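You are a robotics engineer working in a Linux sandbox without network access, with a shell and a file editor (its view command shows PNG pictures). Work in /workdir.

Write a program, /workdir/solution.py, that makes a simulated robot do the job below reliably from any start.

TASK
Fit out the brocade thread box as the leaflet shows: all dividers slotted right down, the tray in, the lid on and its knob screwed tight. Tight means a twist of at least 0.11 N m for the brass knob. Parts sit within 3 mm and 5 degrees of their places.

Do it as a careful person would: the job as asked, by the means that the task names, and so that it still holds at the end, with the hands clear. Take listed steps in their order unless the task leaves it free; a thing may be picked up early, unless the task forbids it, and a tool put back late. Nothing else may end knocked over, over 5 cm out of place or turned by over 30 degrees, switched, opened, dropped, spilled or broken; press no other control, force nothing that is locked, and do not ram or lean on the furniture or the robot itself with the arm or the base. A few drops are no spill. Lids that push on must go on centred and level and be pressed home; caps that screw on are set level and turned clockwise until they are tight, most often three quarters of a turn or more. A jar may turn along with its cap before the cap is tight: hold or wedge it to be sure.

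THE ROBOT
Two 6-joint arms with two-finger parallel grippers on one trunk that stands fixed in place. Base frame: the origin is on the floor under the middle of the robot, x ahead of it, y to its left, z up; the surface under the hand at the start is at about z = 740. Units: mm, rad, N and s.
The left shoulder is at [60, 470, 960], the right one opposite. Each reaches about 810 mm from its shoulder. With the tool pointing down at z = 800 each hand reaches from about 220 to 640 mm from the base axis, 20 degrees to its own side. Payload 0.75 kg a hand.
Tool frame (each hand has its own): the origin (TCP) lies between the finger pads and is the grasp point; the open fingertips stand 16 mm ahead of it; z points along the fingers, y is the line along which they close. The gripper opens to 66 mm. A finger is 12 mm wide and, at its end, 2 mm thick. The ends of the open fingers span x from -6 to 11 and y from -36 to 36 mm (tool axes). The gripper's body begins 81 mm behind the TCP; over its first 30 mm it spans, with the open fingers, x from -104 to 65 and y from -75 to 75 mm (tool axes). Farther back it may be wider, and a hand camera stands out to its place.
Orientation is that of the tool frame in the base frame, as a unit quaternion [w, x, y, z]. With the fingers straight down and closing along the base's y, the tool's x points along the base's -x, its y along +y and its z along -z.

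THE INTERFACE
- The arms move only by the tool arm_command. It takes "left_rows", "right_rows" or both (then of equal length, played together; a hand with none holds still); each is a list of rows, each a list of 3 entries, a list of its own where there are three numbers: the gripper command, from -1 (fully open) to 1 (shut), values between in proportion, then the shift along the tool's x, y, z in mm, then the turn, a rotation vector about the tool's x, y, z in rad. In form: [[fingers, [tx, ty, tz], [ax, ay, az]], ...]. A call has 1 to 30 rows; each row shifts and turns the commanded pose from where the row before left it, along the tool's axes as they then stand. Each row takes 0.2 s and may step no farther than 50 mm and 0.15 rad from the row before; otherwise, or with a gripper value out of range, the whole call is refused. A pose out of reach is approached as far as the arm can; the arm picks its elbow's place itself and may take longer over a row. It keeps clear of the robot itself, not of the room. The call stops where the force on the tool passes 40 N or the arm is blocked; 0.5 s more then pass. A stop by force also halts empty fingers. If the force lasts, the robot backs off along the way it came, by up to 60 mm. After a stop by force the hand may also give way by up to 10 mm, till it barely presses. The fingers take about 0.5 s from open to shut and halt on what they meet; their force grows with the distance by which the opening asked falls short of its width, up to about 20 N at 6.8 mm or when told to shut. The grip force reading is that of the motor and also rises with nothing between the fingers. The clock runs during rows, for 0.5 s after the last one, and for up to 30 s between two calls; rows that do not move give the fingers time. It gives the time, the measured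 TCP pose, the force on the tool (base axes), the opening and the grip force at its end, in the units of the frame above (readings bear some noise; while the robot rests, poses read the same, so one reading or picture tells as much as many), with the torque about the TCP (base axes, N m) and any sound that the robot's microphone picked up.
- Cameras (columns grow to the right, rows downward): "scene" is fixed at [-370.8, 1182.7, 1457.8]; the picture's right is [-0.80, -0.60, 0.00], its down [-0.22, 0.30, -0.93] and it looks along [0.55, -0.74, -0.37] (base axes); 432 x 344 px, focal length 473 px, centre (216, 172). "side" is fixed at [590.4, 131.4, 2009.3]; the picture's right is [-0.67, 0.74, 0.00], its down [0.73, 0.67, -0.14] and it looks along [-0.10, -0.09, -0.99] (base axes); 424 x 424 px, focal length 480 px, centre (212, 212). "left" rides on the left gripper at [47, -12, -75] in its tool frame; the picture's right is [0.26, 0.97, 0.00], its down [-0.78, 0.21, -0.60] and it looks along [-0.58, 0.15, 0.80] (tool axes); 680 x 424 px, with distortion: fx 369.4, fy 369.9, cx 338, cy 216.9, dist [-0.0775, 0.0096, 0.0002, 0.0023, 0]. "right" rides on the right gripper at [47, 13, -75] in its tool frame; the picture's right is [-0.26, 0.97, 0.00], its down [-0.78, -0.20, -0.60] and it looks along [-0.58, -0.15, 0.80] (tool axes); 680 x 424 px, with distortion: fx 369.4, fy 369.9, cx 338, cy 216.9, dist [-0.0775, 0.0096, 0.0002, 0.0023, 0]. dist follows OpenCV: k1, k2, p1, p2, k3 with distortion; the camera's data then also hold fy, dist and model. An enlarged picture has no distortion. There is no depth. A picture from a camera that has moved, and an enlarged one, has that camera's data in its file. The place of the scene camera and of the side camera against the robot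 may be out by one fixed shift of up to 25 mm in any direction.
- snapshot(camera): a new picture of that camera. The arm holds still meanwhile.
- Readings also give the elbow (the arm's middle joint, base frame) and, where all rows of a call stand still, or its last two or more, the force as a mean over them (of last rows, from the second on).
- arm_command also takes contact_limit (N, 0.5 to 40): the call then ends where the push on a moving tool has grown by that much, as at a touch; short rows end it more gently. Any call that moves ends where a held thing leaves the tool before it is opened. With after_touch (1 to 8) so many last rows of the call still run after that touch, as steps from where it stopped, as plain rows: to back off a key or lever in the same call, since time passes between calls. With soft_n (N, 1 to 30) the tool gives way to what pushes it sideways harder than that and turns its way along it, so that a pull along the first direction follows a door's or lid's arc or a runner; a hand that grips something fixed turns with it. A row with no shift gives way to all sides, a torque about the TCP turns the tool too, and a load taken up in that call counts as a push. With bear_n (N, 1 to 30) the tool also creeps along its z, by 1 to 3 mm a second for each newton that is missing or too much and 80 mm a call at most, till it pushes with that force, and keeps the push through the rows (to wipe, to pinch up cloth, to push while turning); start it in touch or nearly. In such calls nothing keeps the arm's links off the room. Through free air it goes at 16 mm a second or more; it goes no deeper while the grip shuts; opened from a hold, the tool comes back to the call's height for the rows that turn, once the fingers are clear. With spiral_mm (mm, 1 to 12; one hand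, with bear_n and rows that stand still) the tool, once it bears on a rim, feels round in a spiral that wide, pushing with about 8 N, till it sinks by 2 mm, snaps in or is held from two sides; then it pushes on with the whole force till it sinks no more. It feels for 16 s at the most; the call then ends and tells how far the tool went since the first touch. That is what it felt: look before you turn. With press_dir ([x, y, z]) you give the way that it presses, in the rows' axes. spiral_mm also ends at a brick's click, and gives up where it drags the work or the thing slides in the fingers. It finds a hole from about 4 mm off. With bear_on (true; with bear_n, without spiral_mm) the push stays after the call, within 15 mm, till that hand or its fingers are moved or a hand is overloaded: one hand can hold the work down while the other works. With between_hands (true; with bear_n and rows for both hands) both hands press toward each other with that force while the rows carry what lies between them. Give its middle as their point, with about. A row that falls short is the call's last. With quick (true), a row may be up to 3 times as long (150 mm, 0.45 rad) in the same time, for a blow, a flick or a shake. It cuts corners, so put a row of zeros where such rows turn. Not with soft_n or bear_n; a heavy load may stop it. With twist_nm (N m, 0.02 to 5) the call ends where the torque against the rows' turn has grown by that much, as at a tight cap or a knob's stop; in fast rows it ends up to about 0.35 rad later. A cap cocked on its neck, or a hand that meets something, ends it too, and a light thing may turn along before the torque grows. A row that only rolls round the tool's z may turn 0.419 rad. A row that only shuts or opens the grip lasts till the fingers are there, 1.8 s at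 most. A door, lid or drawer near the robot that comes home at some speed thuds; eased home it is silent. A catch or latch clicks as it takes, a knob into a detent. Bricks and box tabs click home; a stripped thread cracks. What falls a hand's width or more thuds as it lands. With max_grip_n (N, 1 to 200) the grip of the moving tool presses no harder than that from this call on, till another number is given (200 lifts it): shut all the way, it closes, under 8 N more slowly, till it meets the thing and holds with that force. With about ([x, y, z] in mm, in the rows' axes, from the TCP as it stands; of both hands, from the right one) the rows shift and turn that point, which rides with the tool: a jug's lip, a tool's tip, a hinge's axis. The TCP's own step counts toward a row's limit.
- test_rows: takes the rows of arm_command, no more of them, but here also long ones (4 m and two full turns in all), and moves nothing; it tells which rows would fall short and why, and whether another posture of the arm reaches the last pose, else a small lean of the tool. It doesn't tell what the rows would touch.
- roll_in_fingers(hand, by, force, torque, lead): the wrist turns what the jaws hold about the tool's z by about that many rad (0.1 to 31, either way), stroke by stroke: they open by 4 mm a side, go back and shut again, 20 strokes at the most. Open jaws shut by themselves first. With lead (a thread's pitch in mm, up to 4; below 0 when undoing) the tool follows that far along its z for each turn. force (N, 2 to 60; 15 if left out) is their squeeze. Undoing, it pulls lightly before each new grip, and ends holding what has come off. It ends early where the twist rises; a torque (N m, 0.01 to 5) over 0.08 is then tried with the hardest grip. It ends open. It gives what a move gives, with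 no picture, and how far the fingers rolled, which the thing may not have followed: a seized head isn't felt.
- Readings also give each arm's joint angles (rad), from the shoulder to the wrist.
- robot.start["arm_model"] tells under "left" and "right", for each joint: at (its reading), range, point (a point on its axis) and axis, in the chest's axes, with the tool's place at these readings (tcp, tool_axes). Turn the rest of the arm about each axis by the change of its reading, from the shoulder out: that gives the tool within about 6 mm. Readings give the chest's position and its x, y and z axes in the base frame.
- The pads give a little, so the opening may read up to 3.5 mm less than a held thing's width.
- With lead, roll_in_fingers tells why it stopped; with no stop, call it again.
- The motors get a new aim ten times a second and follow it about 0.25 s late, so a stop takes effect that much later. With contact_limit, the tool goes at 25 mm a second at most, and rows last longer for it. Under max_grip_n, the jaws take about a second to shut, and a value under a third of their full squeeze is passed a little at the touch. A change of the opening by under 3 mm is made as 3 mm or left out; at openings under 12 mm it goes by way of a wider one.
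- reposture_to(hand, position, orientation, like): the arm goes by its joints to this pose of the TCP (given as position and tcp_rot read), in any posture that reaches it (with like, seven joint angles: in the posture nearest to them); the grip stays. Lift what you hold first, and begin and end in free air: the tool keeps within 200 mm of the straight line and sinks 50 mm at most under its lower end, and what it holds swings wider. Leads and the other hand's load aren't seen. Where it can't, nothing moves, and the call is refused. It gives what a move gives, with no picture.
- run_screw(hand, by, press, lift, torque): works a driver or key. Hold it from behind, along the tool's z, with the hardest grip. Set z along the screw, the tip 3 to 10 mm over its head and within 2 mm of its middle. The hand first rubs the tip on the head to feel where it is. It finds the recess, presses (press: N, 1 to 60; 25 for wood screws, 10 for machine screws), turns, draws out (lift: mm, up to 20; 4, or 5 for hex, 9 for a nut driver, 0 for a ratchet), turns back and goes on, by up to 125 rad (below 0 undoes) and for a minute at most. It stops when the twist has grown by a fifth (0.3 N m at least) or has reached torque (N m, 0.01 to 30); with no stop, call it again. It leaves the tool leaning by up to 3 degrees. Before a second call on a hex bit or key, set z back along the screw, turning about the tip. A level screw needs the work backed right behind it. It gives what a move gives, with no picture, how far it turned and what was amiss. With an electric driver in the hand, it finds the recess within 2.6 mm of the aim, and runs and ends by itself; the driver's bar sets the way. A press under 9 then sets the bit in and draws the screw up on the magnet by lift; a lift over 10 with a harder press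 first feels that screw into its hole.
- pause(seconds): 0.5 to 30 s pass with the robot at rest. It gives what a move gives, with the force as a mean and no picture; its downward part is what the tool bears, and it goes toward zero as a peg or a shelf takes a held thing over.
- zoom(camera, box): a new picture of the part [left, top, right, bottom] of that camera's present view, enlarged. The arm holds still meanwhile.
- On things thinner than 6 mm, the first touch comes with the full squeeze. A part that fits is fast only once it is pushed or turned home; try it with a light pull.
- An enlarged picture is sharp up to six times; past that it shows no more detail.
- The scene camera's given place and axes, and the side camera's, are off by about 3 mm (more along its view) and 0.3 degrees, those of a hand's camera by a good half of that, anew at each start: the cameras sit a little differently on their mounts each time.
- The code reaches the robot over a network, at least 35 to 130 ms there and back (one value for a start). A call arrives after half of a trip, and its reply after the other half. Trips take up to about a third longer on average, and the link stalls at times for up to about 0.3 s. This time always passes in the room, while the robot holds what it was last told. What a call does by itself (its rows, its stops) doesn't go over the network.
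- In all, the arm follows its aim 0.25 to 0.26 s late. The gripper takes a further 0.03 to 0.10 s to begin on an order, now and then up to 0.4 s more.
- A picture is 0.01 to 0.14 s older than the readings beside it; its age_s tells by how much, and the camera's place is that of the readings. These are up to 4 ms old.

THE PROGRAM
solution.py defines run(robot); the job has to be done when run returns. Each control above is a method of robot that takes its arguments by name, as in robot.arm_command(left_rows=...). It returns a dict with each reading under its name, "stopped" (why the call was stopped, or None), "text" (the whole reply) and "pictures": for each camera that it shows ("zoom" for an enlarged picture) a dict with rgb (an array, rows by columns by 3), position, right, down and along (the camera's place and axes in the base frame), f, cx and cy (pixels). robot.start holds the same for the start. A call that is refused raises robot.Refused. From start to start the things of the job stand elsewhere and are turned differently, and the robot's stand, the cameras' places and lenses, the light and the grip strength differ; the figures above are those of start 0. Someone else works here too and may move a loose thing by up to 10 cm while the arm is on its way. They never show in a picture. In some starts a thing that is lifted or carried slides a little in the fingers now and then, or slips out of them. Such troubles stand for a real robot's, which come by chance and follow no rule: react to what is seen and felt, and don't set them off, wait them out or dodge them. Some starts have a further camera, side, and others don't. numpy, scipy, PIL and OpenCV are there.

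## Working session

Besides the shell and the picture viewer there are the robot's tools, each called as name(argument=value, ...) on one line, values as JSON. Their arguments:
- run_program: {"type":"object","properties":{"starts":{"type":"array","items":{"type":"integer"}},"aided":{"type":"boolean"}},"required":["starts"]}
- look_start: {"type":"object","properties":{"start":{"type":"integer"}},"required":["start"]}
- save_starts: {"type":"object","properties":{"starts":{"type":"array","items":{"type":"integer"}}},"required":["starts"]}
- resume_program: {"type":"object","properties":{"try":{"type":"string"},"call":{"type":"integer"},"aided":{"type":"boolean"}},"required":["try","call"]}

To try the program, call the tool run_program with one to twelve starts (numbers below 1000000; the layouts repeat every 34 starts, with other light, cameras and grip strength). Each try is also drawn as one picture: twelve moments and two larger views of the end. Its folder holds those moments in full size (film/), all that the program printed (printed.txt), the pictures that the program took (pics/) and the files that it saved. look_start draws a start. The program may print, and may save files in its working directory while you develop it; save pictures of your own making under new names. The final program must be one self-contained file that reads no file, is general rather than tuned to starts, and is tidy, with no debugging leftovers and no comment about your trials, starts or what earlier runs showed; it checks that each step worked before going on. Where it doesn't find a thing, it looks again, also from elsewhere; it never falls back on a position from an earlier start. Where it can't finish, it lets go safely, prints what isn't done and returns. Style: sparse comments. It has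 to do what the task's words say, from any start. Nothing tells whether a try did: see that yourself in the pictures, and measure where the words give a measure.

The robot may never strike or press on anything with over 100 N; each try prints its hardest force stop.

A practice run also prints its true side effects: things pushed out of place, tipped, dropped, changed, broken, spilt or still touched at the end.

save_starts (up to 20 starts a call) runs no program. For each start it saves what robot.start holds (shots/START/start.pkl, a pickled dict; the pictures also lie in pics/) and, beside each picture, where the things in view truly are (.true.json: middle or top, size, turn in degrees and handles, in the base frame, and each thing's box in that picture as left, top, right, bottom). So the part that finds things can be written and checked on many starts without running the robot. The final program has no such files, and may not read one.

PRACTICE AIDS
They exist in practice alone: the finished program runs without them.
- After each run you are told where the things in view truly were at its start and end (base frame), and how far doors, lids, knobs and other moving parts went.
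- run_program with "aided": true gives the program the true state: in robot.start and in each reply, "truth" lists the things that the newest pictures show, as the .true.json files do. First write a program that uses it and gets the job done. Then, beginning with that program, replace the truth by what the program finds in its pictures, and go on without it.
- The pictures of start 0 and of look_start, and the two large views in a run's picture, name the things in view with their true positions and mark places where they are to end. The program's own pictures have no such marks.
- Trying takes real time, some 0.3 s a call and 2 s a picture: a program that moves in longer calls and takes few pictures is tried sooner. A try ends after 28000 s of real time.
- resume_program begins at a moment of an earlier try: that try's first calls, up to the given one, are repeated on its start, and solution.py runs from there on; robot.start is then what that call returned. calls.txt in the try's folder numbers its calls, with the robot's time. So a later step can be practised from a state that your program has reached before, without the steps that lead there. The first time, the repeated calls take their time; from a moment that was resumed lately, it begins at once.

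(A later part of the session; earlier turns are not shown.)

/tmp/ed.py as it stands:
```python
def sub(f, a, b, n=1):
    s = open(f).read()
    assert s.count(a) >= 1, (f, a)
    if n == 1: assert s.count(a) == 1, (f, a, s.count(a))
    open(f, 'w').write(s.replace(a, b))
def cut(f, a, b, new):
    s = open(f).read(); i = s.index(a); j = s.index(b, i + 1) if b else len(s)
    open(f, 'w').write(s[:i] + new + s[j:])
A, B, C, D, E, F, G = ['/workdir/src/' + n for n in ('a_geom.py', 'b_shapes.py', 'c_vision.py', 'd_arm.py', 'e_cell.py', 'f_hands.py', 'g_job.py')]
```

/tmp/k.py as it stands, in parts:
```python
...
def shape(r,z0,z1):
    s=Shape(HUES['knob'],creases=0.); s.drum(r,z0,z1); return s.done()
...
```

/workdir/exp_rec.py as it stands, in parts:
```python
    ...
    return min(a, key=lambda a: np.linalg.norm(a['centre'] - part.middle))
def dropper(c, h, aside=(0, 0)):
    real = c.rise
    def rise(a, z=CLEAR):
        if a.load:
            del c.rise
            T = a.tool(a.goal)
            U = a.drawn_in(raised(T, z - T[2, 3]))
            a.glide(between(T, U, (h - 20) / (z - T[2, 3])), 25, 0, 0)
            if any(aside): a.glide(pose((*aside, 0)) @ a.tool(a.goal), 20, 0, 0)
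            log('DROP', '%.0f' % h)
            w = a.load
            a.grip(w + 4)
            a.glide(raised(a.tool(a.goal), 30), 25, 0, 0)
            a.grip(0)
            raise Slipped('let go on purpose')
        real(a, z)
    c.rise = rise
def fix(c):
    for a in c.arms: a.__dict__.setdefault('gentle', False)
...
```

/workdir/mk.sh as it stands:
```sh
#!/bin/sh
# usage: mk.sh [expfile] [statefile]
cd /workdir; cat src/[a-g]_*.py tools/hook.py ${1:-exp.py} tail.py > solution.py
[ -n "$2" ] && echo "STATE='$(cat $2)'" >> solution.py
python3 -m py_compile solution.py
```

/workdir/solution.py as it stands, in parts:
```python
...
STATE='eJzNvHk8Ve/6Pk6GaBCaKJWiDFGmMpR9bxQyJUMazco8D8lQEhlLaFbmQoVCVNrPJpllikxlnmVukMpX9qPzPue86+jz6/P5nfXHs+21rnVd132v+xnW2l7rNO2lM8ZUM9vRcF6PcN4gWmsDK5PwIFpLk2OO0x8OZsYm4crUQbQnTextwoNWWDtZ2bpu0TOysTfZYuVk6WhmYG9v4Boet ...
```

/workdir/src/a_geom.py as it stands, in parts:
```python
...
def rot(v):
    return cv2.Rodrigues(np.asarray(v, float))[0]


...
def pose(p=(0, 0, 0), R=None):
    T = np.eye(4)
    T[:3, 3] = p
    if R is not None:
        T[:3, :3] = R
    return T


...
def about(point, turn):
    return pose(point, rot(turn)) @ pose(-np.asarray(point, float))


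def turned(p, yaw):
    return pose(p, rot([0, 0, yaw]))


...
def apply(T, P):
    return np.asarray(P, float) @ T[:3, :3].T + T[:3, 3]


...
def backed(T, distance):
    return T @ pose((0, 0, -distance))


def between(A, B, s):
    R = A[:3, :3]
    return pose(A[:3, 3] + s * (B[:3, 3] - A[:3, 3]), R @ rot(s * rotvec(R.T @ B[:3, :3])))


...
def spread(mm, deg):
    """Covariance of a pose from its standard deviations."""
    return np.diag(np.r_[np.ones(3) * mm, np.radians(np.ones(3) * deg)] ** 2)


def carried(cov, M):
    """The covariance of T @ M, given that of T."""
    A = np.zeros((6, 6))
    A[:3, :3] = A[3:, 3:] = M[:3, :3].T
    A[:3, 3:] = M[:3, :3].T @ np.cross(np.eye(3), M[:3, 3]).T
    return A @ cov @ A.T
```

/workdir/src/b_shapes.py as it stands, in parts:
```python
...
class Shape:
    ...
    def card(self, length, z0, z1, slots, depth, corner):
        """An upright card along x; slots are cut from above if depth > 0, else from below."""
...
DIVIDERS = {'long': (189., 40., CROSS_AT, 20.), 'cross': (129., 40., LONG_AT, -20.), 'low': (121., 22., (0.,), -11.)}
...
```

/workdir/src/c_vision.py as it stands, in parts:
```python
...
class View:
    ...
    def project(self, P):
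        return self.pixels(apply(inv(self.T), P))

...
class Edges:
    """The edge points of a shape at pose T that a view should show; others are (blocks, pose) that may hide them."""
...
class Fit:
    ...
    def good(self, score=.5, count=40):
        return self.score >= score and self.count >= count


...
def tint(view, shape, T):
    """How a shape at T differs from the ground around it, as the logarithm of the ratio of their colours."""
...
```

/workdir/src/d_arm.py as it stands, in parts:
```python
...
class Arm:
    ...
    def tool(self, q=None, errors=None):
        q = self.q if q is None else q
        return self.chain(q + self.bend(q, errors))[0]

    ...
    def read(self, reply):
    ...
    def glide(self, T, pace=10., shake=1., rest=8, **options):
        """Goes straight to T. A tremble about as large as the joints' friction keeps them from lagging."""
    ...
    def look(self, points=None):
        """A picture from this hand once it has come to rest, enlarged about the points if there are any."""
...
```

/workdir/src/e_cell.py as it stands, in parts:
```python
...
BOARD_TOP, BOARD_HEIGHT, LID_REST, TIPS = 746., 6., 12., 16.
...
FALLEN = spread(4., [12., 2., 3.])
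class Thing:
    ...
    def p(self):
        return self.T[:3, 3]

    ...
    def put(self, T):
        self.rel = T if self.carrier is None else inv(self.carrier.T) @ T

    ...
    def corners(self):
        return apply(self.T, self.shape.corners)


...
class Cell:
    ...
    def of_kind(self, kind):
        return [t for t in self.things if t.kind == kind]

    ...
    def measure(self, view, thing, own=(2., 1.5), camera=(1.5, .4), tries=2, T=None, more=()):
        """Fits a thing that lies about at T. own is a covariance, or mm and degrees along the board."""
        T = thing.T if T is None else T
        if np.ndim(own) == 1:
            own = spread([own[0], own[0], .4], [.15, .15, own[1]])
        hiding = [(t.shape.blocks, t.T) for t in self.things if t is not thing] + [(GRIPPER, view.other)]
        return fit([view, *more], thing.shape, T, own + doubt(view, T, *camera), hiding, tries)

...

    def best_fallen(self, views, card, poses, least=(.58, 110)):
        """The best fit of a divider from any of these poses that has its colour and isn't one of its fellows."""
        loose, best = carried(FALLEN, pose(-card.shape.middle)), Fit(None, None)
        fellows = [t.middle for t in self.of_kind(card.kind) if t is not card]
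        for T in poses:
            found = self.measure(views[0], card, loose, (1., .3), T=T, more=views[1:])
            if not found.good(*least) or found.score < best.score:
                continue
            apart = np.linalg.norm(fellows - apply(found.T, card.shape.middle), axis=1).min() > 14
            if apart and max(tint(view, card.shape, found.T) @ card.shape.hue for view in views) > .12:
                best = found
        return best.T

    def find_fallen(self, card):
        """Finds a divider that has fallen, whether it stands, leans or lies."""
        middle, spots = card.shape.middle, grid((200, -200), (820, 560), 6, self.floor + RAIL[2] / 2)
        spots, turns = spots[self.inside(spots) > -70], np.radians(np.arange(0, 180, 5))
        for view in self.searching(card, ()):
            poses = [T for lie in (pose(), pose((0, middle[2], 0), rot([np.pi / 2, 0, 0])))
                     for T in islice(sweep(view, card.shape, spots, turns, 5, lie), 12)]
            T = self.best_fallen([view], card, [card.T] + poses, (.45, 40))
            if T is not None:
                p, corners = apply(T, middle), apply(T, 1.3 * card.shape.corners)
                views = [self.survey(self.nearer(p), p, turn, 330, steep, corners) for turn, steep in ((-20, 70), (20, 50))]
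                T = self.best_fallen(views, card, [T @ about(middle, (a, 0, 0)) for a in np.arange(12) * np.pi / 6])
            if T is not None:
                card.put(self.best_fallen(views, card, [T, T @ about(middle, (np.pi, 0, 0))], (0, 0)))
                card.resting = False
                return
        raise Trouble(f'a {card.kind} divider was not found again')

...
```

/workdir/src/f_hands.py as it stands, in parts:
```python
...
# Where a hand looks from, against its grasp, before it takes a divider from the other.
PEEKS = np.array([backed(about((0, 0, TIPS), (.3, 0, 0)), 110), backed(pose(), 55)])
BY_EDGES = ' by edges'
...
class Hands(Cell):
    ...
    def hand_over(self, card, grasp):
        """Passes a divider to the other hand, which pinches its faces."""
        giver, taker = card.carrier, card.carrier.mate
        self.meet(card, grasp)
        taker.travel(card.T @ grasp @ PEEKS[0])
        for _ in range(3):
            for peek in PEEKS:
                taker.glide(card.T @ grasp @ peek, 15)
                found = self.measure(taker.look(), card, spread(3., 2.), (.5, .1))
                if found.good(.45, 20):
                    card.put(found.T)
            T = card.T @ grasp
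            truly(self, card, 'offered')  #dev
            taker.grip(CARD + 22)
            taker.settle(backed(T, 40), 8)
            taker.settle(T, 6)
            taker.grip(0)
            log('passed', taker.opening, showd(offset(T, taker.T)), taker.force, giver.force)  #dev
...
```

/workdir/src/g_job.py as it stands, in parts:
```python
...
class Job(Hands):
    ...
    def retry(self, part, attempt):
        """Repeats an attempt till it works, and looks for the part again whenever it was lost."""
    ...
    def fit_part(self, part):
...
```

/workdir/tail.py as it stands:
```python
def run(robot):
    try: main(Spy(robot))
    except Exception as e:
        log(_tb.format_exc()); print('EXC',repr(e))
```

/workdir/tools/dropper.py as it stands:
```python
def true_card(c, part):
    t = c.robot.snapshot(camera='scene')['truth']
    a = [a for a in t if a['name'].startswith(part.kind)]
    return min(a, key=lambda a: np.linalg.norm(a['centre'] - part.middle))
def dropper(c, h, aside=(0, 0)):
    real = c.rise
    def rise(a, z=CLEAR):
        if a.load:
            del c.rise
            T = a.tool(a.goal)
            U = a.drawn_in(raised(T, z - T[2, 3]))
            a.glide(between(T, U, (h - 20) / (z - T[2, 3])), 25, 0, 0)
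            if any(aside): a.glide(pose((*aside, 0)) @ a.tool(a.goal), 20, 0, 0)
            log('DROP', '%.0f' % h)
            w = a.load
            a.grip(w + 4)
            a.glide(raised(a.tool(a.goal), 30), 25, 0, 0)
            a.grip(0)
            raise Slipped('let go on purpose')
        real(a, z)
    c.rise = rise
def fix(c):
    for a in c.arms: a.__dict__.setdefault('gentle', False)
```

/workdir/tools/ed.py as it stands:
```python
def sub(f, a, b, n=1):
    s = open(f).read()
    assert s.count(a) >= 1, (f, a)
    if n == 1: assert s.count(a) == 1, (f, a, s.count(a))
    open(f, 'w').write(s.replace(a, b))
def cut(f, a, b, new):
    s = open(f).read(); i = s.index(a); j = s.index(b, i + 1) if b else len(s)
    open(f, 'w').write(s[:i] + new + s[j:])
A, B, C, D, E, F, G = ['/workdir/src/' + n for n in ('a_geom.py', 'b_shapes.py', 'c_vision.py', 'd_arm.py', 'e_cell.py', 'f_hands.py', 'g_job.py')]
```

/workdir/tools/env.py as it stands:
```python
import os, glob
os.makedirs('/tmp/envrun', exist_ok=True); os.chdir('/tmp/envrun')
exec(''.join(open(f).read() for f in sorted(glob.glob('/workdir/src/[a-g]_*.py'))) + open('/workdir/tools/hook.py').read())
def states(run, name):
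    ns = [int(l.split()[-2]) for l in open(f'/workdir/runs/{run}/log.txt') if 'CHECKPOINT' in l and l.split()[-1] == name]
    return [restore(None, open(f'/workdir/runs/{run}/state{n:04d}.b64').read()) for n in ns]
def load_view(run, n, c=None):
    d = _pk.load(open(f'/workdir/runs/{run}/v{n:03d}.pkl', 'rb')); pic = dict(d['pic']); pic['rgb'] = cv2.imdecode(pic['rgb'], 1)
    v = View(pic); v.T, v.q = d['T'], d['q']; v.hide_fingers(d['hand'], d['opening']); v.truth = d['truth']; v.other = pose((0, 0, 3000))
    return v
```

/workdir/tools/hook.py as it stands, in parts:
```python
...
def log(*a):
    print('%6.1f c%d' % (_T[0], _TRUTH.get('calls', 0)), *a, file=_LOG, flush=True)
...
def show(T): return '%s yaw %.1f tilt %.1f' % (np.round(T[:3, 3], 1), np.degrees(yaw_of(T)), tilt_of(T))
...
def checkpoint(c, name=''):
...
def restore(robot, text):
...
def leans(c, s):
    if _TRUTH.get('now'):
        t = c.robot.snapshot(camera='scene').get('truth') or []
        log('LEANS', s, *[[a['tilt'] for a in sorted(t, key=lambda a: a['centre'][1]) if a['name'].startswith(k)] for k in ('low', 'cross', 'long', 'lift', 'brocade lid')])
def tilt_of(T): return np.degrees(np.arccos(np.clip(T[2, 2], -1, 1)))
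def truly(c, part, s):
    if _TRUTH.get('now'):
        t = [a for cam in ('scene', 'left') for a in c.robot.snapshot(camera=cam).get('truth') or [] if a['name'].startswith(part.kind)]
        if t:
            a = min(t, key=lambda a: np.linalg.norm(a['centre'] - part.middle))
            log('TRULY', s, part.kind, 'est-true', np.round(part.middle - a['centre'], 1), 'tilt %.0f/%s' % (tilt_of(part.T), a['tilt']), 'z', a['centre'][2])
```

View /tmp/m.png

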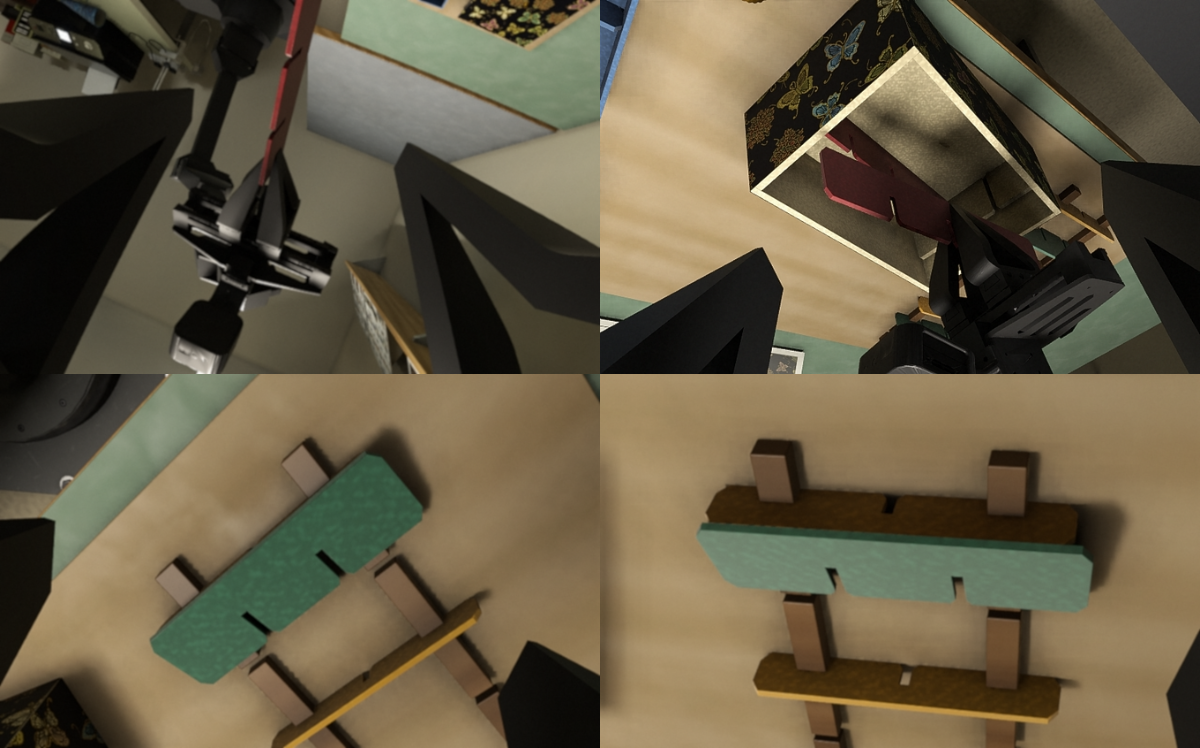

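```bash
cd /workdir; cat > /tmp/e6.py <<'E'
exec(open('/workdir/tools/ed.py').read())
cut(E, "    def best_fallen(self", "    def find_fallen(self", '''    def best_fallen(self, views, card, poses, least=(.55, 55)):
        """The best fit of a divider from any of these poses that has its colour and isn't one of its fellows, or None."""
        loose, options = carried(FALLEN, pose(-card.shape.middle)), [(0, None)]
        fellows = [t.middle for t in self.of_kind(card.kind) if t is not card]
        for T in poses:
            fits = []
            for view in views:
                fits.append(self.measure(view, card, loose / 20 if fits else loose, (1., .3), T=T))
                T = between(fits[0].T, fits[-1].T, .5)
            apart = np.linalg.norm(fellows - apply(T, card.shape.middle), axis=1).min() > 14
            if apart and all(found.good(*least) for found in fits):
                if max(tint(view, card.shape, T) @ card.shape.hue for view in views) > .12:
                    options.append((sum(found.score for found in fits), T))
        return max(options, key=lambda o: o[0])[1]

''')
sub(F, "PEEKS = np.array([backed(about((0, 0, TIPS), (.3, 0, 0)), 110), backed(pose(), 55)])", "PEEKS = np.array([about((0, 0, TIPS), (.45, 0, 0)) @ pose((80, 0, -180)), backed(pose(), 55)])")
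sub(F, '''            for peek in PEEKS:
                taker.glide(card.T @ grasp @ peek, 15)
                found = self.measure(taker.look(), card, spread(3., 2.), (.5, .1))
''', '''            for peek, own in zip(PEEKS, (spread(4., 2.), spread([.5, 1.5, .5], .7))):
                taker.glide(card.T @ grasp @ peek, 15)
                found = self.measure(taker.look(card.corners()), card, own, (.3, .1), 4)
''')
E
python3 /tmp/e6.py; cat > /tmp/t4.py <<'E'
exec(open('/workdir/tools/env.py').read())
def test(c, part, run, n):
    views = [load_view(run, n), load_view(run, n + 1)]
    a = min([a for a in views[0].truth if a['name'].startswith(part.kind)], key=lambda a: np.linalg.norm(a['centre'] - part.origin[:3, 3]))
    m = part.shape.middle
    T = turned(np.array(a['centre']) + [4, 2, -3], np.radians(a['yaw'] + 1)) @ pose(-m)
    sc = []
    meas = c.measure
    T = c.best_fallen(views, part, [T @ about(m, (a, 0, 0)) for a in np.arange(12) * np.pi / 6 + .2])
    if T is None: return print(run, n, part.kind, 'none')
    def rec(*a, **k):
        f = meas(*a, **k); sc.append('%.2f/%d' % (f.score, f.count)); return f
    c.measure = rec
    T = c.best_fallen(views, part, [T, T @ about(m, (np.pi, 0, 0))], (0, 0))
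    print(run, n, part.kind, np.round(apply(T, m) - a['centre'], 1), '%.0f/%s' % (tilt_of(T), a['tilt']), sc)
cs = states('058_start163', 'dropped')
for k, (c, n) in enumerate(zip(cs, (45, 50, 55, 60, 65, 70, 75, 96))):
    test(c, [p for p in c.parts if p.kind in DIVIDERS][k], '058_start163', n)
c = states('060_start163', 'cross')[-1]; p = c.parts[4]; p.origin = p.T
test(c, p, '060_start163', 97)
E
python3 /tmp/t4.py
```

```text
058_start163 45 long [ 3.7 -1.6 -2.8] 90/90 ['0.79/119', '0.70/56', '0.64/89', '0.66/61']
058_start163 50 long [ 8.6 -1.6 -1.9] 14/0 ['0.70/157', '0.56/109', '0.75/111', '0.34/81']
058_start163 55 cross [ 4.6 -1.2 -4.1] 2/2 ['0.74/152', '0.85/143', '0.63/124', '0.70/113']
058_start163 60 cross [ 3.5  0.1 -3.8] 88/86 ['0.80/155', '0.81/139', '0.67/119', '0.46/82']
058_start163 65 cross [ 6.7  1.9 -2.8] 7/0 ['0.82/81', '0.80/140', '0.82/85', '0.40/73']
058_start163 70 low [ 3.7 -1.  -3.4] 93/90 ['0.74/90', '0.83/88', '0.69/82', '0.56/64']
058_start163 75 low [ 3.8  0.1 -4.1] 91/90 ['0.74/100', '0.86/94', '0.62/69', '0.56/57']
058_start163 96 low none
060_start163 97 cross [ 4.1  0.3 -2.7] 67/68 ['0.66/125', '0.57/114', '0.61/105', '0.61/111']
```

```bash
cd /workdir; cat > /tmp/e7.py <<'E'
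exec(open('/workdir/tools/ed.py').read())
sub(E, '''            fits = []
            for view in views:
                fits.append(self.measure(view, card, loose / 20 if fits else loose, (1., .3), T=T))
                T = between(fits[0].T, fits[-1].T, .5)
''', '''            T = self.measure(views[0], card, loose, (1., .3), T=T, more=views[1:]).T
            fits = [self.measure(view, card, spread(1., .5), (1., .3), T=T) for view in views]
            T = between(fits[0].T, fits[-1].T, .5)
''')
E
python3 /tmp/e7.py; time python3 /tmp/t4.py
```

```text
058_start163 45 long [ 3.6 -1.6 -2.7] 89/90 ['0.73/175', '0.78/119', '0.70/56', '0.61/150', '0.63/86', '0.66/64']
058_start163 50 long [ 4.4 -0.7 -3.3] 0/0 ['0.65/306', '0.61/162', '0.74/152', '0.49/247', '0.51/138', '0.48/110']
058_start163 55 cross [ 4.4 -1.2 -3.8] 2/2 ['0.78/294', '0.74/151', '0.85/143', '0.64/234', '0.63/124', '0.70/113']
058_start163 60 cross [ 3.4  0.1 -3.6] 87/86 ['0.76/293', '0.80/156', '0.81/139', '0.53/183', '0.67/119', '0.41/64']
058_start163 65 cross [ 3.8  0.3 -2.5] 0/0 ['0.66/252', '0.63/124', '0.79/142', '0.53/201', '0.52/107', '0.65/112']
058_start163 70 low [ 3.2 -0.9 -2.5] 90/90 ['0.74/178', '0.79/88', '0.83/88', '0.61/143', '0.69/86', '0.55/60']
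058_start163 75 low [ 3.2  0.3 -2.9] 90/90 ['0.79/193', '0.74/100', '0.87/94', '0.53/132', '0.52/69', '0.57/63']
058_start163 96 low none
060_start163 97 cross [ 3.9  0.3 -2.4] 67/68 ['0.47/192', '0.65/126', '0.57/113', '0.50/184', '0.61/105', '0.61/112']
real	0m35.912s
user	1m8.503s
sys	0m0.174s
```

```bash
cd /workdir; cat > /tmp/t5.py <<'E'
exec(open('/workdir/tools/env.py').read())
c = states('060_start163', 'cross')[-1]; part = c.parts[4]
views = [load_view('060_start163', n) for n in (97, 98)]
m = part.shape.middle
T = turned([337.9, 253.3, 761.6], np.radians(89)) @ pose(R=rot([np.radians(-67), 0, 0])) @ pose(-m)
ims = []
for U in (T, T @ about(m, (np.pi, 0, 0))):
    row = []
    for v in views:
        f = c.measure(v, part, spread(2., 1.5), (1., .3), 4, T=U)
        print(show(f.T), '%.2f %d %d' % (f.score, f.count, f.shown), np.round(apply(f.T, m), 1))
        im = v.rgb[:, :, ::-1].astype(np.uint8).copy()
        for p in Edges(v, part.shape, f.T, [(t.shape.blocks, t.T) for t in c.things if t is not part]).uv: cv2.circle(im, tuple(np.rint(p * 16).astype(int)), 20, (0, 0, 255), -1, cv2.LINE_AA, 4)
        row.append(im[40:340, 90:620])
    ims.append(np.hstack(row))
cv2.imwrite('/tmp/m.png', np.vstack(ims))
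E
python3 /tmp/t5.py
```

```text
[356.4 253.5 753.1] yaw 89.0 tilt 67.2 0.66 125 156 [337.9 253.7 760.8]
[356.7 252.5 754.3] yaw 88.8 tilt 67.7 0.57 114 145 [338.2 252.9 761.8]
[319.6 254.  768.2] yaw 88.9 tilt 112.9 0.61 106 153 [338.  253.7 760.4]
[319.8 253.3 769.3] yaw 88.8 tilt 112.3 0.61 111 143 [338.3 252.9 761.7]
```

View /tmp/m.png

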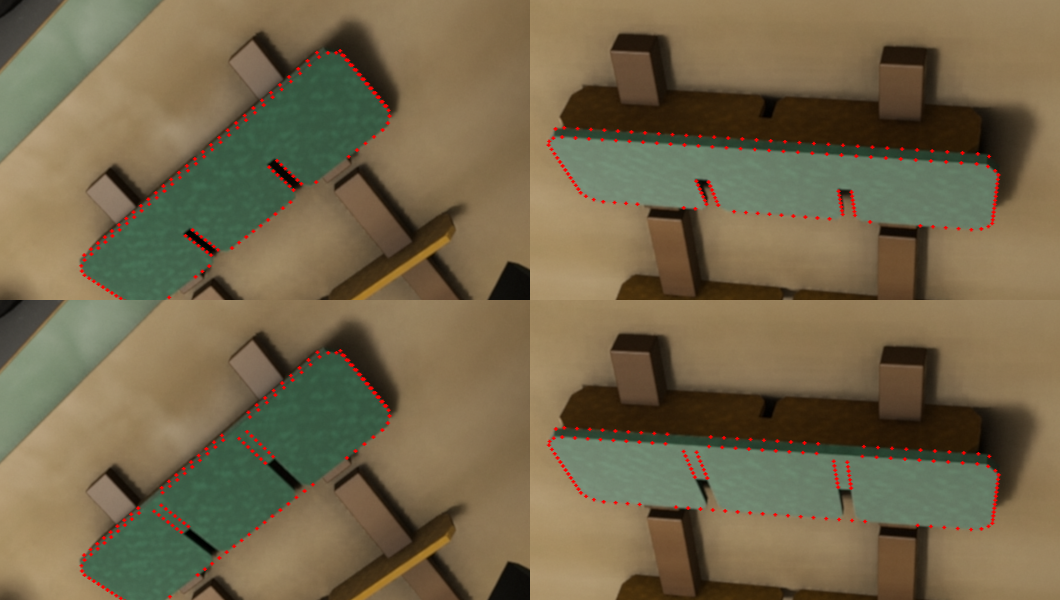

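```bash
cd /workdir; cat > /tmp/e8.py <<'E'
exec(open('/workdir/tools/ed.py').read())
open(C, 'a').write('''

def slotted(view, kind, T):
    """How much a divider at T differs in colour from its own face where its slots should be."""
    _, height, slots, depth = DIVIDERS[kind]
    P = np.array([(x, 0, height * (depth > 0) - depth * s) for x in slots for s in np.linspace(.3, .8, 6)])
    uv = view.project(apply(T, [P, P + (8, 0, 0), P - (8, 0, 0)]))
    x, y = np.clip(np.rint(uv), 0, [view.w - 1, view.h - 1]).astype(int).transpose(2, 0, 1)
    slot, *beside = np.log(view.smooth[y, x] + 8)
    return np.linalg.norm(slot - beside, axis=2).min(0).mean()
''')
sub(E, "                card.put(self.best_fallen(views, card, [T, T @ about(middle, (np.pi, 0, 0))], (0, 0)))\n",
"                card.put(max((T, T @ about(middle, (np.pi, 0, 0))), key=lambda U: sum(slotted(v, card.kind, U) for v in views)))\n")
sub(E, "least=(.55, 55)", "least=(.5, 50)")
E
python3 /tmp/e8.py; python3 - <<'E'
s=open('/tmp/t4.py').read()
a=s.index("    def rec("); b=s.index("cs = states")
s=s[:a]+'''    U = T @ about(m, (np.pi, 0, 0))
    print(run, n, part.kind, np.round(apply(T, m) - a['centre'], 1), '%.0f/%s' % (tilt_of(T), a['tilt']), np.round([[slotted(v, part.kind, W) for v in views] for W in (T, U)], 2).tolist())
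'''+s[b:]
open('/tmp/t4.py','w').write(s)
E
python3 /tmp/t4.py
```

```text
058_start163 45 long [ 3.6 -1.6 -2.7] 89/90 [[2.740000009536743, 0.05000000074505806], [0.05000000074505806, 0.029999999329447746]]
058_start163 50 long [ 4.4 -0.7 -3.3] 0/0 [[0.7300000190734863, 1.7799999713897705], [0.09000000357627869, 0.05000000074505806]]
058_start163 55 cross [ 4.4 -1.2 -3.8] 2/2 [[1.590000033378601, 1.2899999618530273], [0.029999999329447746, 0.03999999910593033]]
058_start163 60 cross [ 3.4  0.1 -3.6] 87/86 [[3.0899999141693115, 2.4200000762939453], [0.029999999329447746, 0.029999999329447746]]
058_start163 65 cross [ 3.8  0.3 -2.5] 0/0 [[0.14000000059604645, 2.5399999618530273], [0.05000000074505806, 0.03999999910593033]]
058_start163 70 low [ 3.2 -0.9 -2.5] 90/90 [[3.4100000858306885, 3.4800000190734863], [0.03999999910593033, 0.03999999910593033]]
058_start163 75 low [ 3.2  0.3 -2.9] 90/90 [[3.299999952316284, 3.7699999809265137], [0.05000000074505806, 0.05000000074505806]]
058_start163 96 low none
060_start163 97 cross [ 3.9  0.3 -2.4] 67/68 [[3.490000009536743, 0.8299999833106995], [0.03999999910593033, 0.029999999329447746]]
```

```bash
cd /workdir; cat tools/dropper.py > exp_rec.py; cat >> exp_rec.py <<'E'
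def main(robot):
    c = restore(robot, STATE); fix(c)
    rng = np.random.default_rng(SEED)
    try:
        for k, part in enumerate(c.parts[:UPTO]):
            if part.done: continue
            checkpoint(c, part.kind)
            if part.kind in DIVIDERS: dropper(c, rng.uniform(60, 100), ASIDE.get(k, (rng.uniform(-5, 5), 0)))
            c.retry(part, lambda: c.fit_part(part))
            truly(c, part, 'END')
        leans(c, 'end')
    except Trouble:
        log(_tb.format_exc()); print('trouble')
SEED, UPTO, ASIDE = 5, 9, {3: (10, -45), 7: (-20, -105)}
E
cat > tools/rec.sh <<'E'
grep -E "lying|passed|TRULY (taken|END)|hover|STOPPED|TEXT|LOST|held again|SEATED\? [a-z]* False|Trouble|LEANS" runs/$1/log.txt | grep -v "on purpose" | cut -c8-120 | sed 's/\(passed [0-9.]* \[[^]]*\]\).*/\1/; s/\(hover \[[^]]*\] \[[^]]*\]\).*/\1/'
E
./mk.sh exp_rec.py runs/049_start160/state0163.b64
```

```text
(no output)
```

resume_program(try="049_start160", call=163, aided=true)

```text
start 160: the program ran to its end; ended at 1772 s after 718 calls; force stops 0; side effects: none; picture: runs/061_start160/film.png
truly, at the start (base frame, mm): low divider middle [365.0, 250.0, 757.0], turned -90.0 degrees; cross divider middle [405.0, 250.0, 766.0], turned -90.0 degrees; low divider middle [445.0, 250.0, 757.0], turned -90.0 degrees; cross divider middle [485.0, 250.0, 766.0], turned -90.0 degrees; long divider middle [525.0, 250.0, 766.0], turned -90.0 degrees; low divider middle [565.0, 250.0, 757.0], turned -90.0 degrees; cross divider middle [605.0, 250.0, 766.0], turned -90.0 degrees; long divider middle [645.0, 250.0, 766.0], turned -90.0 degrees; lift-out tray middle [415.0, -270.0, 759.0], turned -87.0 degrees; brocade lid middle [595.0, -270.0, 768.0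], turned -92.0 degrees; brass knob middle [355.0, -93.0, 755.0], turned 47.0 degrees; brocade thread box middle [525.0, -10.0, 785.0], turned -90.0 degrees; cartonnage board middle [505.0, -10.0, 749.0], turned -90.0 degrees
truly, at the end (base frame, mm): low divider middle [343.0, -19.0, 804.0], turned -8.0 degrees; cross divider middle [342.0, -18.0, 770.0], turned -8.0 degrees; low divider middle [349.0, 28.0, 805.0], turned -8.0 degrees; cross divider middle [348.0, 29.0, 770.0], turned -7.0 degrees; long divider middle [327.0, 32.0, 770.0], turned -98.0 degrees; low divider middle [355.0, 75.0, 804.0], turned -7.0 degrees; cross divider middle [354.0, 75.0, 770.0], turned -7.0 degrees; long divider middle [369.0, 26.0, 770.0], turned -98.0 degrees; lift-out tray middle [349.0, 28.0, 803.0], turned -98.0 degrees; brocade lid middle [595.0, -290.0, 768.0], turned -89.0 degrees; brass knob middle [344.0, -128.0, 755.0], turned 51.0 degrees; brocade thread box middle [348.0, 29.0, 785.0], turned -98.0 degrees; cartonnage board middle [490.0, -36.0, 749.0], turned -87.0 degrees
Looking for the long again: let go on purpose.
Looking for the long again: let go on purpose.
Looking for the cross again: let go on purpose.
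Looking for the cross again: let go on purpose.
Looking for the cross again: let go on purpose.
Looking for the low again: let go on purpose.
Looking for the low again: let go on purpose.
Looking for the low again: let go on purpose.
```

```bash
cd /workdir; sh tools/rec.sh 061_start160
```

```text
c211 hover [ 0.7 -1.8 86.6] [-1.5  0.1 14.8]
c229 TRULY END long est-true [-0.   1.2 -1.3] tilt 0/0 z 770.0
c258 lying [0. 0. 0.] 14.445275558575744 [ 82.76 -11.26  20.  ]
c292 passed 2.4 [-0.6  0.  -0.3]
c295 TRULY taken long est-true [1.  0.7 0. ] tilt 111/112 z 1234.0
c315 passed 2.4 [ 0.4 -0.3 -0.9]
c318 TRULY taken long est-true [ 0.9  1.  -2.4] tilt 44/44 z 1138.0
c327 hover [-3.2  0.3 88.2] [-0.9 -0.2 15. ]
c342 TRULY END long est-true [-1.   1.9 -1.1] tilt 0/0 z 770.0
c397 hover [-4.2 -1.5 87.2] [ -0.4   1.6 -16.6]
c414 TRULY END cross est-true [ 0.5  1.3 -1.3] tilt 0/1 z 770.0
c444 lying [0. 0. 0.] 8.986775047861727 [50.5 11.  20. ]
c474 passed 2.4 [-0.9  0.9  0.3]
c477 TRULY taken cross est-true [ 2.1  2.4 -2.5] tilt 69/68 z 1157.0
c497 passed 2.0 [ 0.6 -0.7  1.4]
c500 TRULY taken cross est-true [ 1.1  3.1 -1. ] tilt 44/44 z 1160.0
c508 hover [-5.3  0.9 84.4] [ -0.3  -0.1 -16. ]
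c525 TRULY END cross est-true [-0.   1.4 -1.2] tilt 0/0 z 770.0
c575 hover [-0.4 -1.7 84. ] [ -0.7  -0.4 -17.1]
c592 TRULY END cross est-true [-0.2  1.2 -1.1] tilt 0/0 z 770.0
c614 hover [-2.  -5.6 69.3] [-1.1  0.9 -0.8]
c706 hover [-0.7  0.1 43.7] [-0.8  0.1  0.3]
c727 TRULY END low est-true [ 0.8  2.  -1.3] tilt 0/0 z 804.0
c795 hover [ 0.1  0.4 43.9] [-0.5 -0.7  0.6]
c815 TRULY END low est-true [-0.5  2.2 -2.6] tilt 0/2 z 805.0
c862 hover [-0.2 -0.  43.3] [-0.2 -0.7  0.7]
c880 TRULY END low est-true [-0.2  2.2 -1.2] tilt 0/0 z 804.0
c881 LEANS end [0, 1, 0] [0, 0, 0] [0, 0] [0] [0]
```

```bash
cd /workdir; python3 - <<'E'
s=open('tools/dropper.py').read()
s=s.replace("def dropper(c, h, aside=(0, 0)):","def dropper(c, h, aside=(0, 0), tip=0.):")
s=s.replace("            log('DROP'","            if tip: a.glide(a.tool(a.goal) @ pose(R=rot([tip, 0, 0])), 20, 0, 0)\n            log('DROP'")
open('tools/dropper.py','w').write(s)
s=open('exp_rec.py').read()
s=open('tools/dropper.py').read()+s[s.index('def main'):]
s=s.replace("(rng.uniform(-5, 5), 0)))","(rng.uniform(-5, 5), 0)), TIP * (-1) ** k)")
s=s[:s.index('SEED, UPTO')]+"SEED, UPTO, ASIDE, TIP = 6, 9, {7: (0, 110)}, .3\n"
open('exp_rec.py','w').write(s)
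E
grep CHECKPOINT runs/061_start160/log.txt | tail -3
```

```text
1284.6 c635 CHECKPOINT 635 low
1472.3 c727 CHECKPOINT 727 low
1649.1 c815 CHECKPOINT 815 low
```

```bash
cd /workdir; ./mk.sh exp_rec.py runs/049_start160/state0376.b64
```

```text
(no output)
```

resume_program(try="049_start160", call=376, aided=true)

```text
start 160: the program ran to its end; ended at 1369 s after 311 calls; force stops 0; side effects: none; picture: runs/062_start160/film.png
truly, at the start (base frame, mm): low divider middle [365.0, 250.0, 757.0], turned -90.0 degrees; cross divider middle [405.0, 250.0, 766.0], turned -90.0 degrees; low divider middle [445.0, 250.0, 757.0], turned -90.0 degrees; cross divider middle [485.0, 250.0, 766.0], turned -90.0 degrees; long divider middle [525.0, 250.0, 766.0], turned -90.0 degrees; low divider middle [565.0, 250.0, 757.0], turned -90.0 degrees; cross divider middle [605.0, 250.0, 766.0], turned -90.0 degrees; long divider middle [645.0, 250.0, 766.0], turned -90.0 degrees; lift-out tray middle [415.0, -270.0, 759.0], turned -87.0 degrees; brocade lid middle [595.0, -270.0, 768.0], turned -92.0 degrees; brass knob middle [355.0, -93.0, 755.0], turned 47.0 degrees; brocade thread box middle [525.0, -10.0, 785.0], turned -90.0 degrees; cartonnage board middle [505.0, -10.0, 749.0], turned -90.0 degrees
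truly, at the end (base frame, mm): low divider middle [333.0, 215.0, 757.0], turned -86.0 degrees; cross divider middle [348.0, -10.0, 770.0], turned -9.0 degrees; low divider middle [410.0, 330.0, 747.0], turned -84.0 degrees; cross divider middle [357.0, 44.0, 791.0], turned -8.0 degrees; long divider middle [334.0, 39.0, 770.0], turned -99.0 degrees; low divider middle [362.0, 83.0, 807.0], turned -10.0 degrees; cross divider middle [363.0, 82.0, 770.0], turned -9.0 degrees; long divider middle [377.0, 32.0, 770.0], turned -99.0 degrees; lift-out tray middle [355.0, 36.0, 806.0], turned -99.0 degrees; brocade lid middle [594.0, -290.0, 768.0], turned -88.0 degrees; brass knob middle [343.0, -128.0, 755.0], turned 51.0 degrees; brocade thread box middle [355.0, 36.0, 785.0], turned -99.0 degrees
Looking for the low again: let go on purpose.
Looking for the low again: let go on purpose.
Looking for the low again: something is in the way over the low.
Looking for the low again: something is in the way over the low.
Looking for the low again: something is in the way over the low.
Looking for the low again: something is in the way over the low.
Looking for the low again: something is in the way over the low.
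trouble
```

```bash
cd /workdir; sh tools/rec.sh 062_start160
```

```text
c409 lying [0. 0. 0.] 3.8783076275770356 [-3. 11. 11.]
c440 passed 2.4 [ 0.   0.6 -1. ]
c443 TRULY taken low est-true [ 1.5  3.2 -1.8] tilt 69/69 z 1122.0
c463 passed 2.4 [-0.6  0.2  0. ]
c466 TRULY taken low est-true [ 1.3  1.8 -1.3] tilt 43/44 z 1160.0
c475 hover [-1.6  7.  44. ] [-0.3  0.3  0.2]
c492 held again [-1.2  0.9 18.6] [ 0.3 -0.7  0.6] [-1.1  0.2  0.3] 2.4
c511 held again [-2.1 -3.3 17.2] [-0.6  0.5  0.4] [ 0.5 -0.1 -1.3] 2.4
c532 held again [-2.2  4.6  8.3] [ 1.1 -1.7  1.4] [ 0.1  0.8 -0.8] 1.2
c551 TRULY END low est-true [ 0.9  2.1 -3.6] tilt 0/0 z 807.0
c581 lying [0. 0. 0.] 4.014700065522201 [ -3. -11.  11.]
c591 LOST something is in the way over the low
c603 lying [0. 0. 0.] 3.8477900335490482 [ -3. -11.  11.]
c612 LOST something is in the way over the low
c624 lying [0. 0. 0.] 4.017786249065347 [ -3. -11.  11.]
c633 LOST something is in the way over the low
c645 lying [0. 0. 0.] 4.243461348004442 [ -3. -11.  11.]
c654 LOST something is in the way over the low
c666 lying [0. 0. 0.] 4.418085447229012 [ -3. -11.  11.]
c675 LOST something is in the way over the low
se Trouble(f'the {part.kind} could not be fitted')
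th>.Trouble: the low could not be fitted
```

```bash
cd /workdir; grep LEANS runs/049_start160/log.txt; python3 - <<'E'
import pickle,glob
for run in ('049_start160','062_start160'):
    fs=sorted(glob.glob(f'runs/{run}/v*.pkl'))
    for f in fs:
        t=[(a['centre'],a['tilt']) for a in pickle.load(open(f,'rb'))['truth'] or [] if a['name'].startswith('cross')]
        if run[:3]=='062' and len(t)==3 or run[:3]=='049' and int(f[-7:-4]) in range(58,66) and len(t)==3:
            print(f,t)
            if run[:3]=='062': break
E
awk '{c=substr($2,2)+0} c>=581 && c<=591' runs/062_start160/log.txt | cut -c8-170; diff <(head -376 runs/049_start160/calls.txt) <(head -376 runs/062_start160/calls.txt) | head -6
```

```text
 976.3 c489 LEANS lid [1, 0, 0] [2, 0, 0] [0, 0] [0] [0]
1065.9 c529 LEANS knob [0, 0, 0] [1, 0, 0] [0, 0] [0] [0]
1199.7 c602 LEANS caught [0, 0, 0] [1, 0, 0] [0, 0] [0] [0]
1393.1 c691 LEANS end [0, 0, 0] [0, 0, 0] [0, 0] [0] [0]
1422.8 c707 LEANS tidied [1, 0, 0] [0, 0, 0] [0, 0] [0] [0]
runs/049_start160/v058.pkl [([369.0, 217.0, 766.0], 0), ([449.0, 223.0, 766.0], 0), ([355.0, 81.0, 770.0], 2)]
runs/049_start160/v059.pkl [([369.0, 217.0, 766.0], 0), ([449.0, 223.0, 766.0], 0), ([355.0, 81.0, 770.0], 2)]
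runs/049_start160/v060.pkl [([369.0, 217.0, 766.0], 0), ([449.0, 223.0, 766.0], 0), ([355.0, 81.0, 770.0], 2)]
runs/049_start160/v061.pkl [([369.0, 217.0, 766.0], 0), ([352.0, 36.0, 856.0], 0), ([355.0, 81.0, 770.0], 2)]
runs/049_start160/v062.pkl [([369.0, 217.0, 766.0], 0), ([350.0, 33.0, 815.0], 1), ([356.0, 81.0, 770.0], 2)]
runs/049_start160/v063.pkl [([369.0, 217.0, 766.0], 0), ([350.0, 36.0, 770.0], 0), ([356.0, 82.0, 770.0], 3)]
runs/049_start160/v064.pkl [([369.0, 217.0, 766.0], 0), ([350.0, 36.0, 770.0], 0), ([356.0, 82.0, 770.0], 3)]
runs/049_start160/v065.pkl [([369.0, 217.0, 766.0], 0), ([350.0, 36.0, 770.0], 0), ([356.0, 82.0, 770.0], 3)]
runs/062_start160/v076.pkl [([343.0, -6.0, 770.0], 0), ([350.0, 46.0, 790.0], 0), ([356.0, 86.0, 770.0], 0)]
c581   fit v095 low 0.73/189/218 [397.6 330.5 746.8] yaw 96.2 tilt 91.4 step [-1.3 -2.9  1.2] [-8.2 -0.5 -0.4] true [409.0, 330.0] 746.0 -84.0 90
c581   fit v095 low 0.77/100/112 [397.9 330.7 745.3] yaw 96.4 tilt 91.5 step [ 0.1 -1.5  0.4] [0.1 0.2 0.3] true [409.0, 330.0] 746.0 -84.0 90
c581   fit v096 low 0.81/98/106 [398.2 330.2 746.2] yaw 96.3 tilt 91.2 step [-0.3 -0.6  0.5] [-0.2  0.   0.1] true [409.0, 330.0] 746.0 -84.0 90
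c581   fit v095 low 0.64/160/218 [397.2 330.8 749.7] yaw 96.3 tilt 97.2 step [-1.  -5.5  1.8] [-32.4  -0.4   0. ] true [409.0, 330.0] 746.0 -84.0 90
c581   fit v095 low 0.71/102/112 [397.6 330.8 747.8] yaw 96.4 tilt 96.7 step [-0.  -1.8  0.6] [-0.5  0.2  0.5] true [409.0, 330.0] 746.0 -84.0 90
c581   fit v096 low 0.64/69/106 [398.7 330.3 747.9] yaw 96.4 tilt 97.0 step [-0.7 -1.5  1.6] [-0.2  0.1  0. ] true [409.0, 330.0] 746.0 -84.0 90
c581   fit v095 low 0.45/104/212 [399.9 330.  745.1] yaw 96.4 tilt 142.0 step [-2.1 -8.6 10.9] [-17.6  -0.4   0.1] true [409.0, 330.0] 746.0 -84.0 90
c581   fit v095 low 0.35/40/114 [399.9 330.  745. ] yaw 96.4 tilt 141.9 step [-0.  -0.   0.1] [-0.1 -0.  -0. ] true [409.0, 330.0] 746.0 -84.0 90
c581   fit v096 low 0.56/64/98 [399.9 330.  745.1] yaw 96.4 tilt 142.0 step [ 0. -0.  0.] [-0.  0.  0.] true [409.0, 330.0] 746.0 -84.0 90
c581   fit v095 low 0.52/106/192 [415.9 333.  757.6] yaw 96.4 tilt 131.8 step [-0.9  6.6  0.2] [38.7 -0.1  0.4] true [409.0, 330.0] 746.0 -84.0 90
c581   fit v095 low 0.63/69/112 [416.1 333.  756.8] yaw 96.4 tilt 131.7 step [0.  0.7 0.4] [ 0.1  0.1 -0.1] true [409.0, 330.0] 746.0 -84.0 90
c581   fit v096 low 0.46/42/80 [417.3 332.4 756. ] yaw 96.3 tilt 131.8 step [-0.7  2.   0.1] [-0.  -0.   0.1] true [409.0, 330.0] 746.0 -84.0 90
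c581   fit v095 low 0.50/150/220 [419.2 332.7 748. ] yaw 96.3 tilt 122.8 step [-1.7  8.9  3.7] [17.6  0.   0.5] true [409.0, 330.0] 746.0 -84.0 90
c581   fit v095 low 0.68/84/112 [419.4 332.6 747. ] yaw 96.3 tilt 122.8 step [-0.1  0.9  0.4] [ 0.  -0.1  0.1] true [409.0, 330.0] 746.0 -84.0 90
c581   fit v096 low 0.53/64/108 [420.6 332.6 751.6] yaw 96.1 tilt 123.3 step [-0.2 -2.3 -3.1] [-0.5  0.1  0.2] true [409.0, 330.0] 746.0 -84.0 90
c581   fit v095 low 0.64/177/222 [419.5 332.9 746.6] yaw 96.5 tilt 97.3 step [-1.5  5.5  0.4] [13.2  0.1  0.2] true [409.0, 330.0] 746.0 -84.0 90
c581   fit v095 low 0.78/108/114 [419.6 333.1 746.1] yaw 96.5 tilt 97.4 step [ 0.2  0.5 -0. ] [-0.1 -0.  -0.1] true [409.0, 330.0] 746.0 -84.0 90
c581   fit v096 low 0.56/71/108 [419.3 332.5 746.9] yaw 96.4 tilt 97.1 step [-0.3 -0.3  0.2] [0.2 0.1 0.1] true [409.0, 330.0] 746.0 -84.0 90
c581   fit v095 low 0.63/176/222 [419.5 332.9 746.6] yaw 96.5 tilt 97.2 step [-1.5 -0.5 -0.9] [-16.7   0.2   0.1] true [409.0, 330.0] 746.0 -84.0 90
c581   fit v095 low 0.78/108/114 [419.6 333.1 746.1] yaw 96.5 tilt 97.3 step [ 0.2  0.5 -0. ] [-0.1 -0.  -0.1] true [409.0, 330.0] 746.0 -84.0 90
c581   fit v096 low 0.56/71/108 [419.3 332.5 746.9] yaw 96.4 tilt 97.0 step [-0.3 -0.4  0.2] [0.2 0.1 0.1] true [409.0, 330.0] 746.0 -84.0 90
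c581   fit v095 low 0.58/167/222 [419.1 333.  746.8] yaw 96.4 tilt 88.8 step [-1.4 -6.4  1.4] [-38.4   0.3   0.1] true [409.0, 330.0] 746.0 -84.0 90
c581   fit v095 low 0.68/105/114 [419.4 333.3 745.7] yaw 96.5 tilt 89.4 step [ 0.3  1.1 -0.3] [-0.6 -0.1 -0.5] true [409.0, 330.0] 746.0 -84.0 90
c581   fit v096 low 0.63/80/108 [420.  332.6 745.9] yaw 96.4 tilt 88.8 step [-0.4  0.9 -0.8] [ 0. -0. -0.] true [409.0, 330.0] 746.0 -84.0 90
c581   fit v095 low 0.44/100/216 [411.2 331.4 730.5] yaw 96.5 tilt 33.5 step [-2.1  3.  -6.6] [-13.    0.1  -0.1] true [409.0, 330.0] 746.0 -84.0 90
c581   fit v095 low 0.31/40/116 [411.3 331.4 730.1] yaw 96.5 tilt 33.5 step [-0.   0.1 -0.4] [-0.  0.  0.] true [409.0, 330.0] 746.0 -84.0 90
c581   fit v096 low 0.58/62/100 [411.2 331.3 730.5] yaw 96.5 tilt 33.5 step [-0.1  0.   0. ] [-0.  0. -0.] true [409.0, 330.0] 746.0 -84.0 90
c581   fit v095 low 0.37/92/224 [400.  332.1 744. ] yaw 96.5 tilt 6.4 step [0.  6.9 5.7] [-3.2  0.1 -0.2] true [409.0, 330.0] 746.0 -84.0 90
c581   fit v095 low 0.30/37/116 [400.  331.8 744.1] yaw 96.4 tilt 6.3 step [-0.3  0.1  0.1] [-0.   0.2 -0.1] true [409.0, 330.0] 746.0 -84.0 90
c581   fit v096 low 0.47/59/108 [400.4 329.6 743.8] yaw 96.4 tilt 6.4 step [-2.6 -0.1 -0.2] [ 0.   0.1 -0.1] true [409.0, 330.0] 746.0 -84.0 90
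c581   fit v095 low 0.51/135/220 [400.9 330.7 735.9] yaw 96.3 tilt 55.7 step [-1.6 -2.4 -2.8] [16.1 -0.1 -0.4] true [409.0, 330.0] 746.0 -84.0 90
c581   fit v095 low 0.65/93/114 [401.1 330.6 735.2] yaw 96.3 tilt 55.8 step [-0.1 -0.7 -0.3] [ 0.1  0.  -0.1] true [409.0, 330.0] 746.0 -84.0 90
c581   fit v096 low 0.49/63/106 [402.4 330.5 739.5] yaw 96.2 tilt 55.2 step [-0.4  2.1  3.2] [-0.5 -0.  -0.2] true [409.0, 330.0] 746.0 -84.0 90
c581   fit v095 low 0.72/190/218 [397.6 330.5 746.9] yaw 96.4 tilt 91.4 step [-1.4  2.5  1. ] [21.8 -0.2 -0.2] true [409.0, 330.0] 746.0 -84.0 90
c581   fit v095 low 0.77/101/112 [398.  330.6 745.2] yaw 96.4 tilt 91.5 step [ 0.1 -1.7  0.5] [ 0.1 -0.1  0.1] true [409.0, 330.0] 746.0 -84.0 90
c581   fit v096 low 0.81/98/106 [398.1 330.2 746.3] yaw 96.4 tilt 91.1 step [-0.4 -0.6  0.5] [-0.2  0.   0. ] true [409.0, 330.0] 746.0 -84.0 90
c581 ===== low left cost 8.1 lean 6
c581 lying [0. 0. 0.] 4.014700065522201 [ -3. -11.  11.]
c584   fit v097 low 0.62/86/114 [420.  332.3 743.6] yaw 96.1 tilt 89.3 step [-0.6  1.6 -0. ] [-0.6  0.3  0.7] true [409.0, 330.0] 746.0 -84.0 90
c587   fit v098 low 0.66/57/76 [419.6 332.2 743.5] yaw 96.3 tilt 89.2 step [-0.   0.1  0.4] [ 0.1 -0.2  0.1] true [409.0, 330.0] 746.0 -84.0 90
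c589    settle 0 [ 0.8 -1.1  0. ] [-0.2  0.1  0.1] [-0.1 -0.5 -0.7]
c590    settle 1 [-0.1 -0.6  1. ] [-0.2 -0.1  0.1] [-0.9  1.8  1. ]
c591 LOST something is in the way over the low
305,309c305,309
< 305 600.9 s arm_command
< 306 604.1 s arm_command
< 307 606.7 s arm_command
< 308 609.4 s arm_command
< 309 613.0 s arm_command
```

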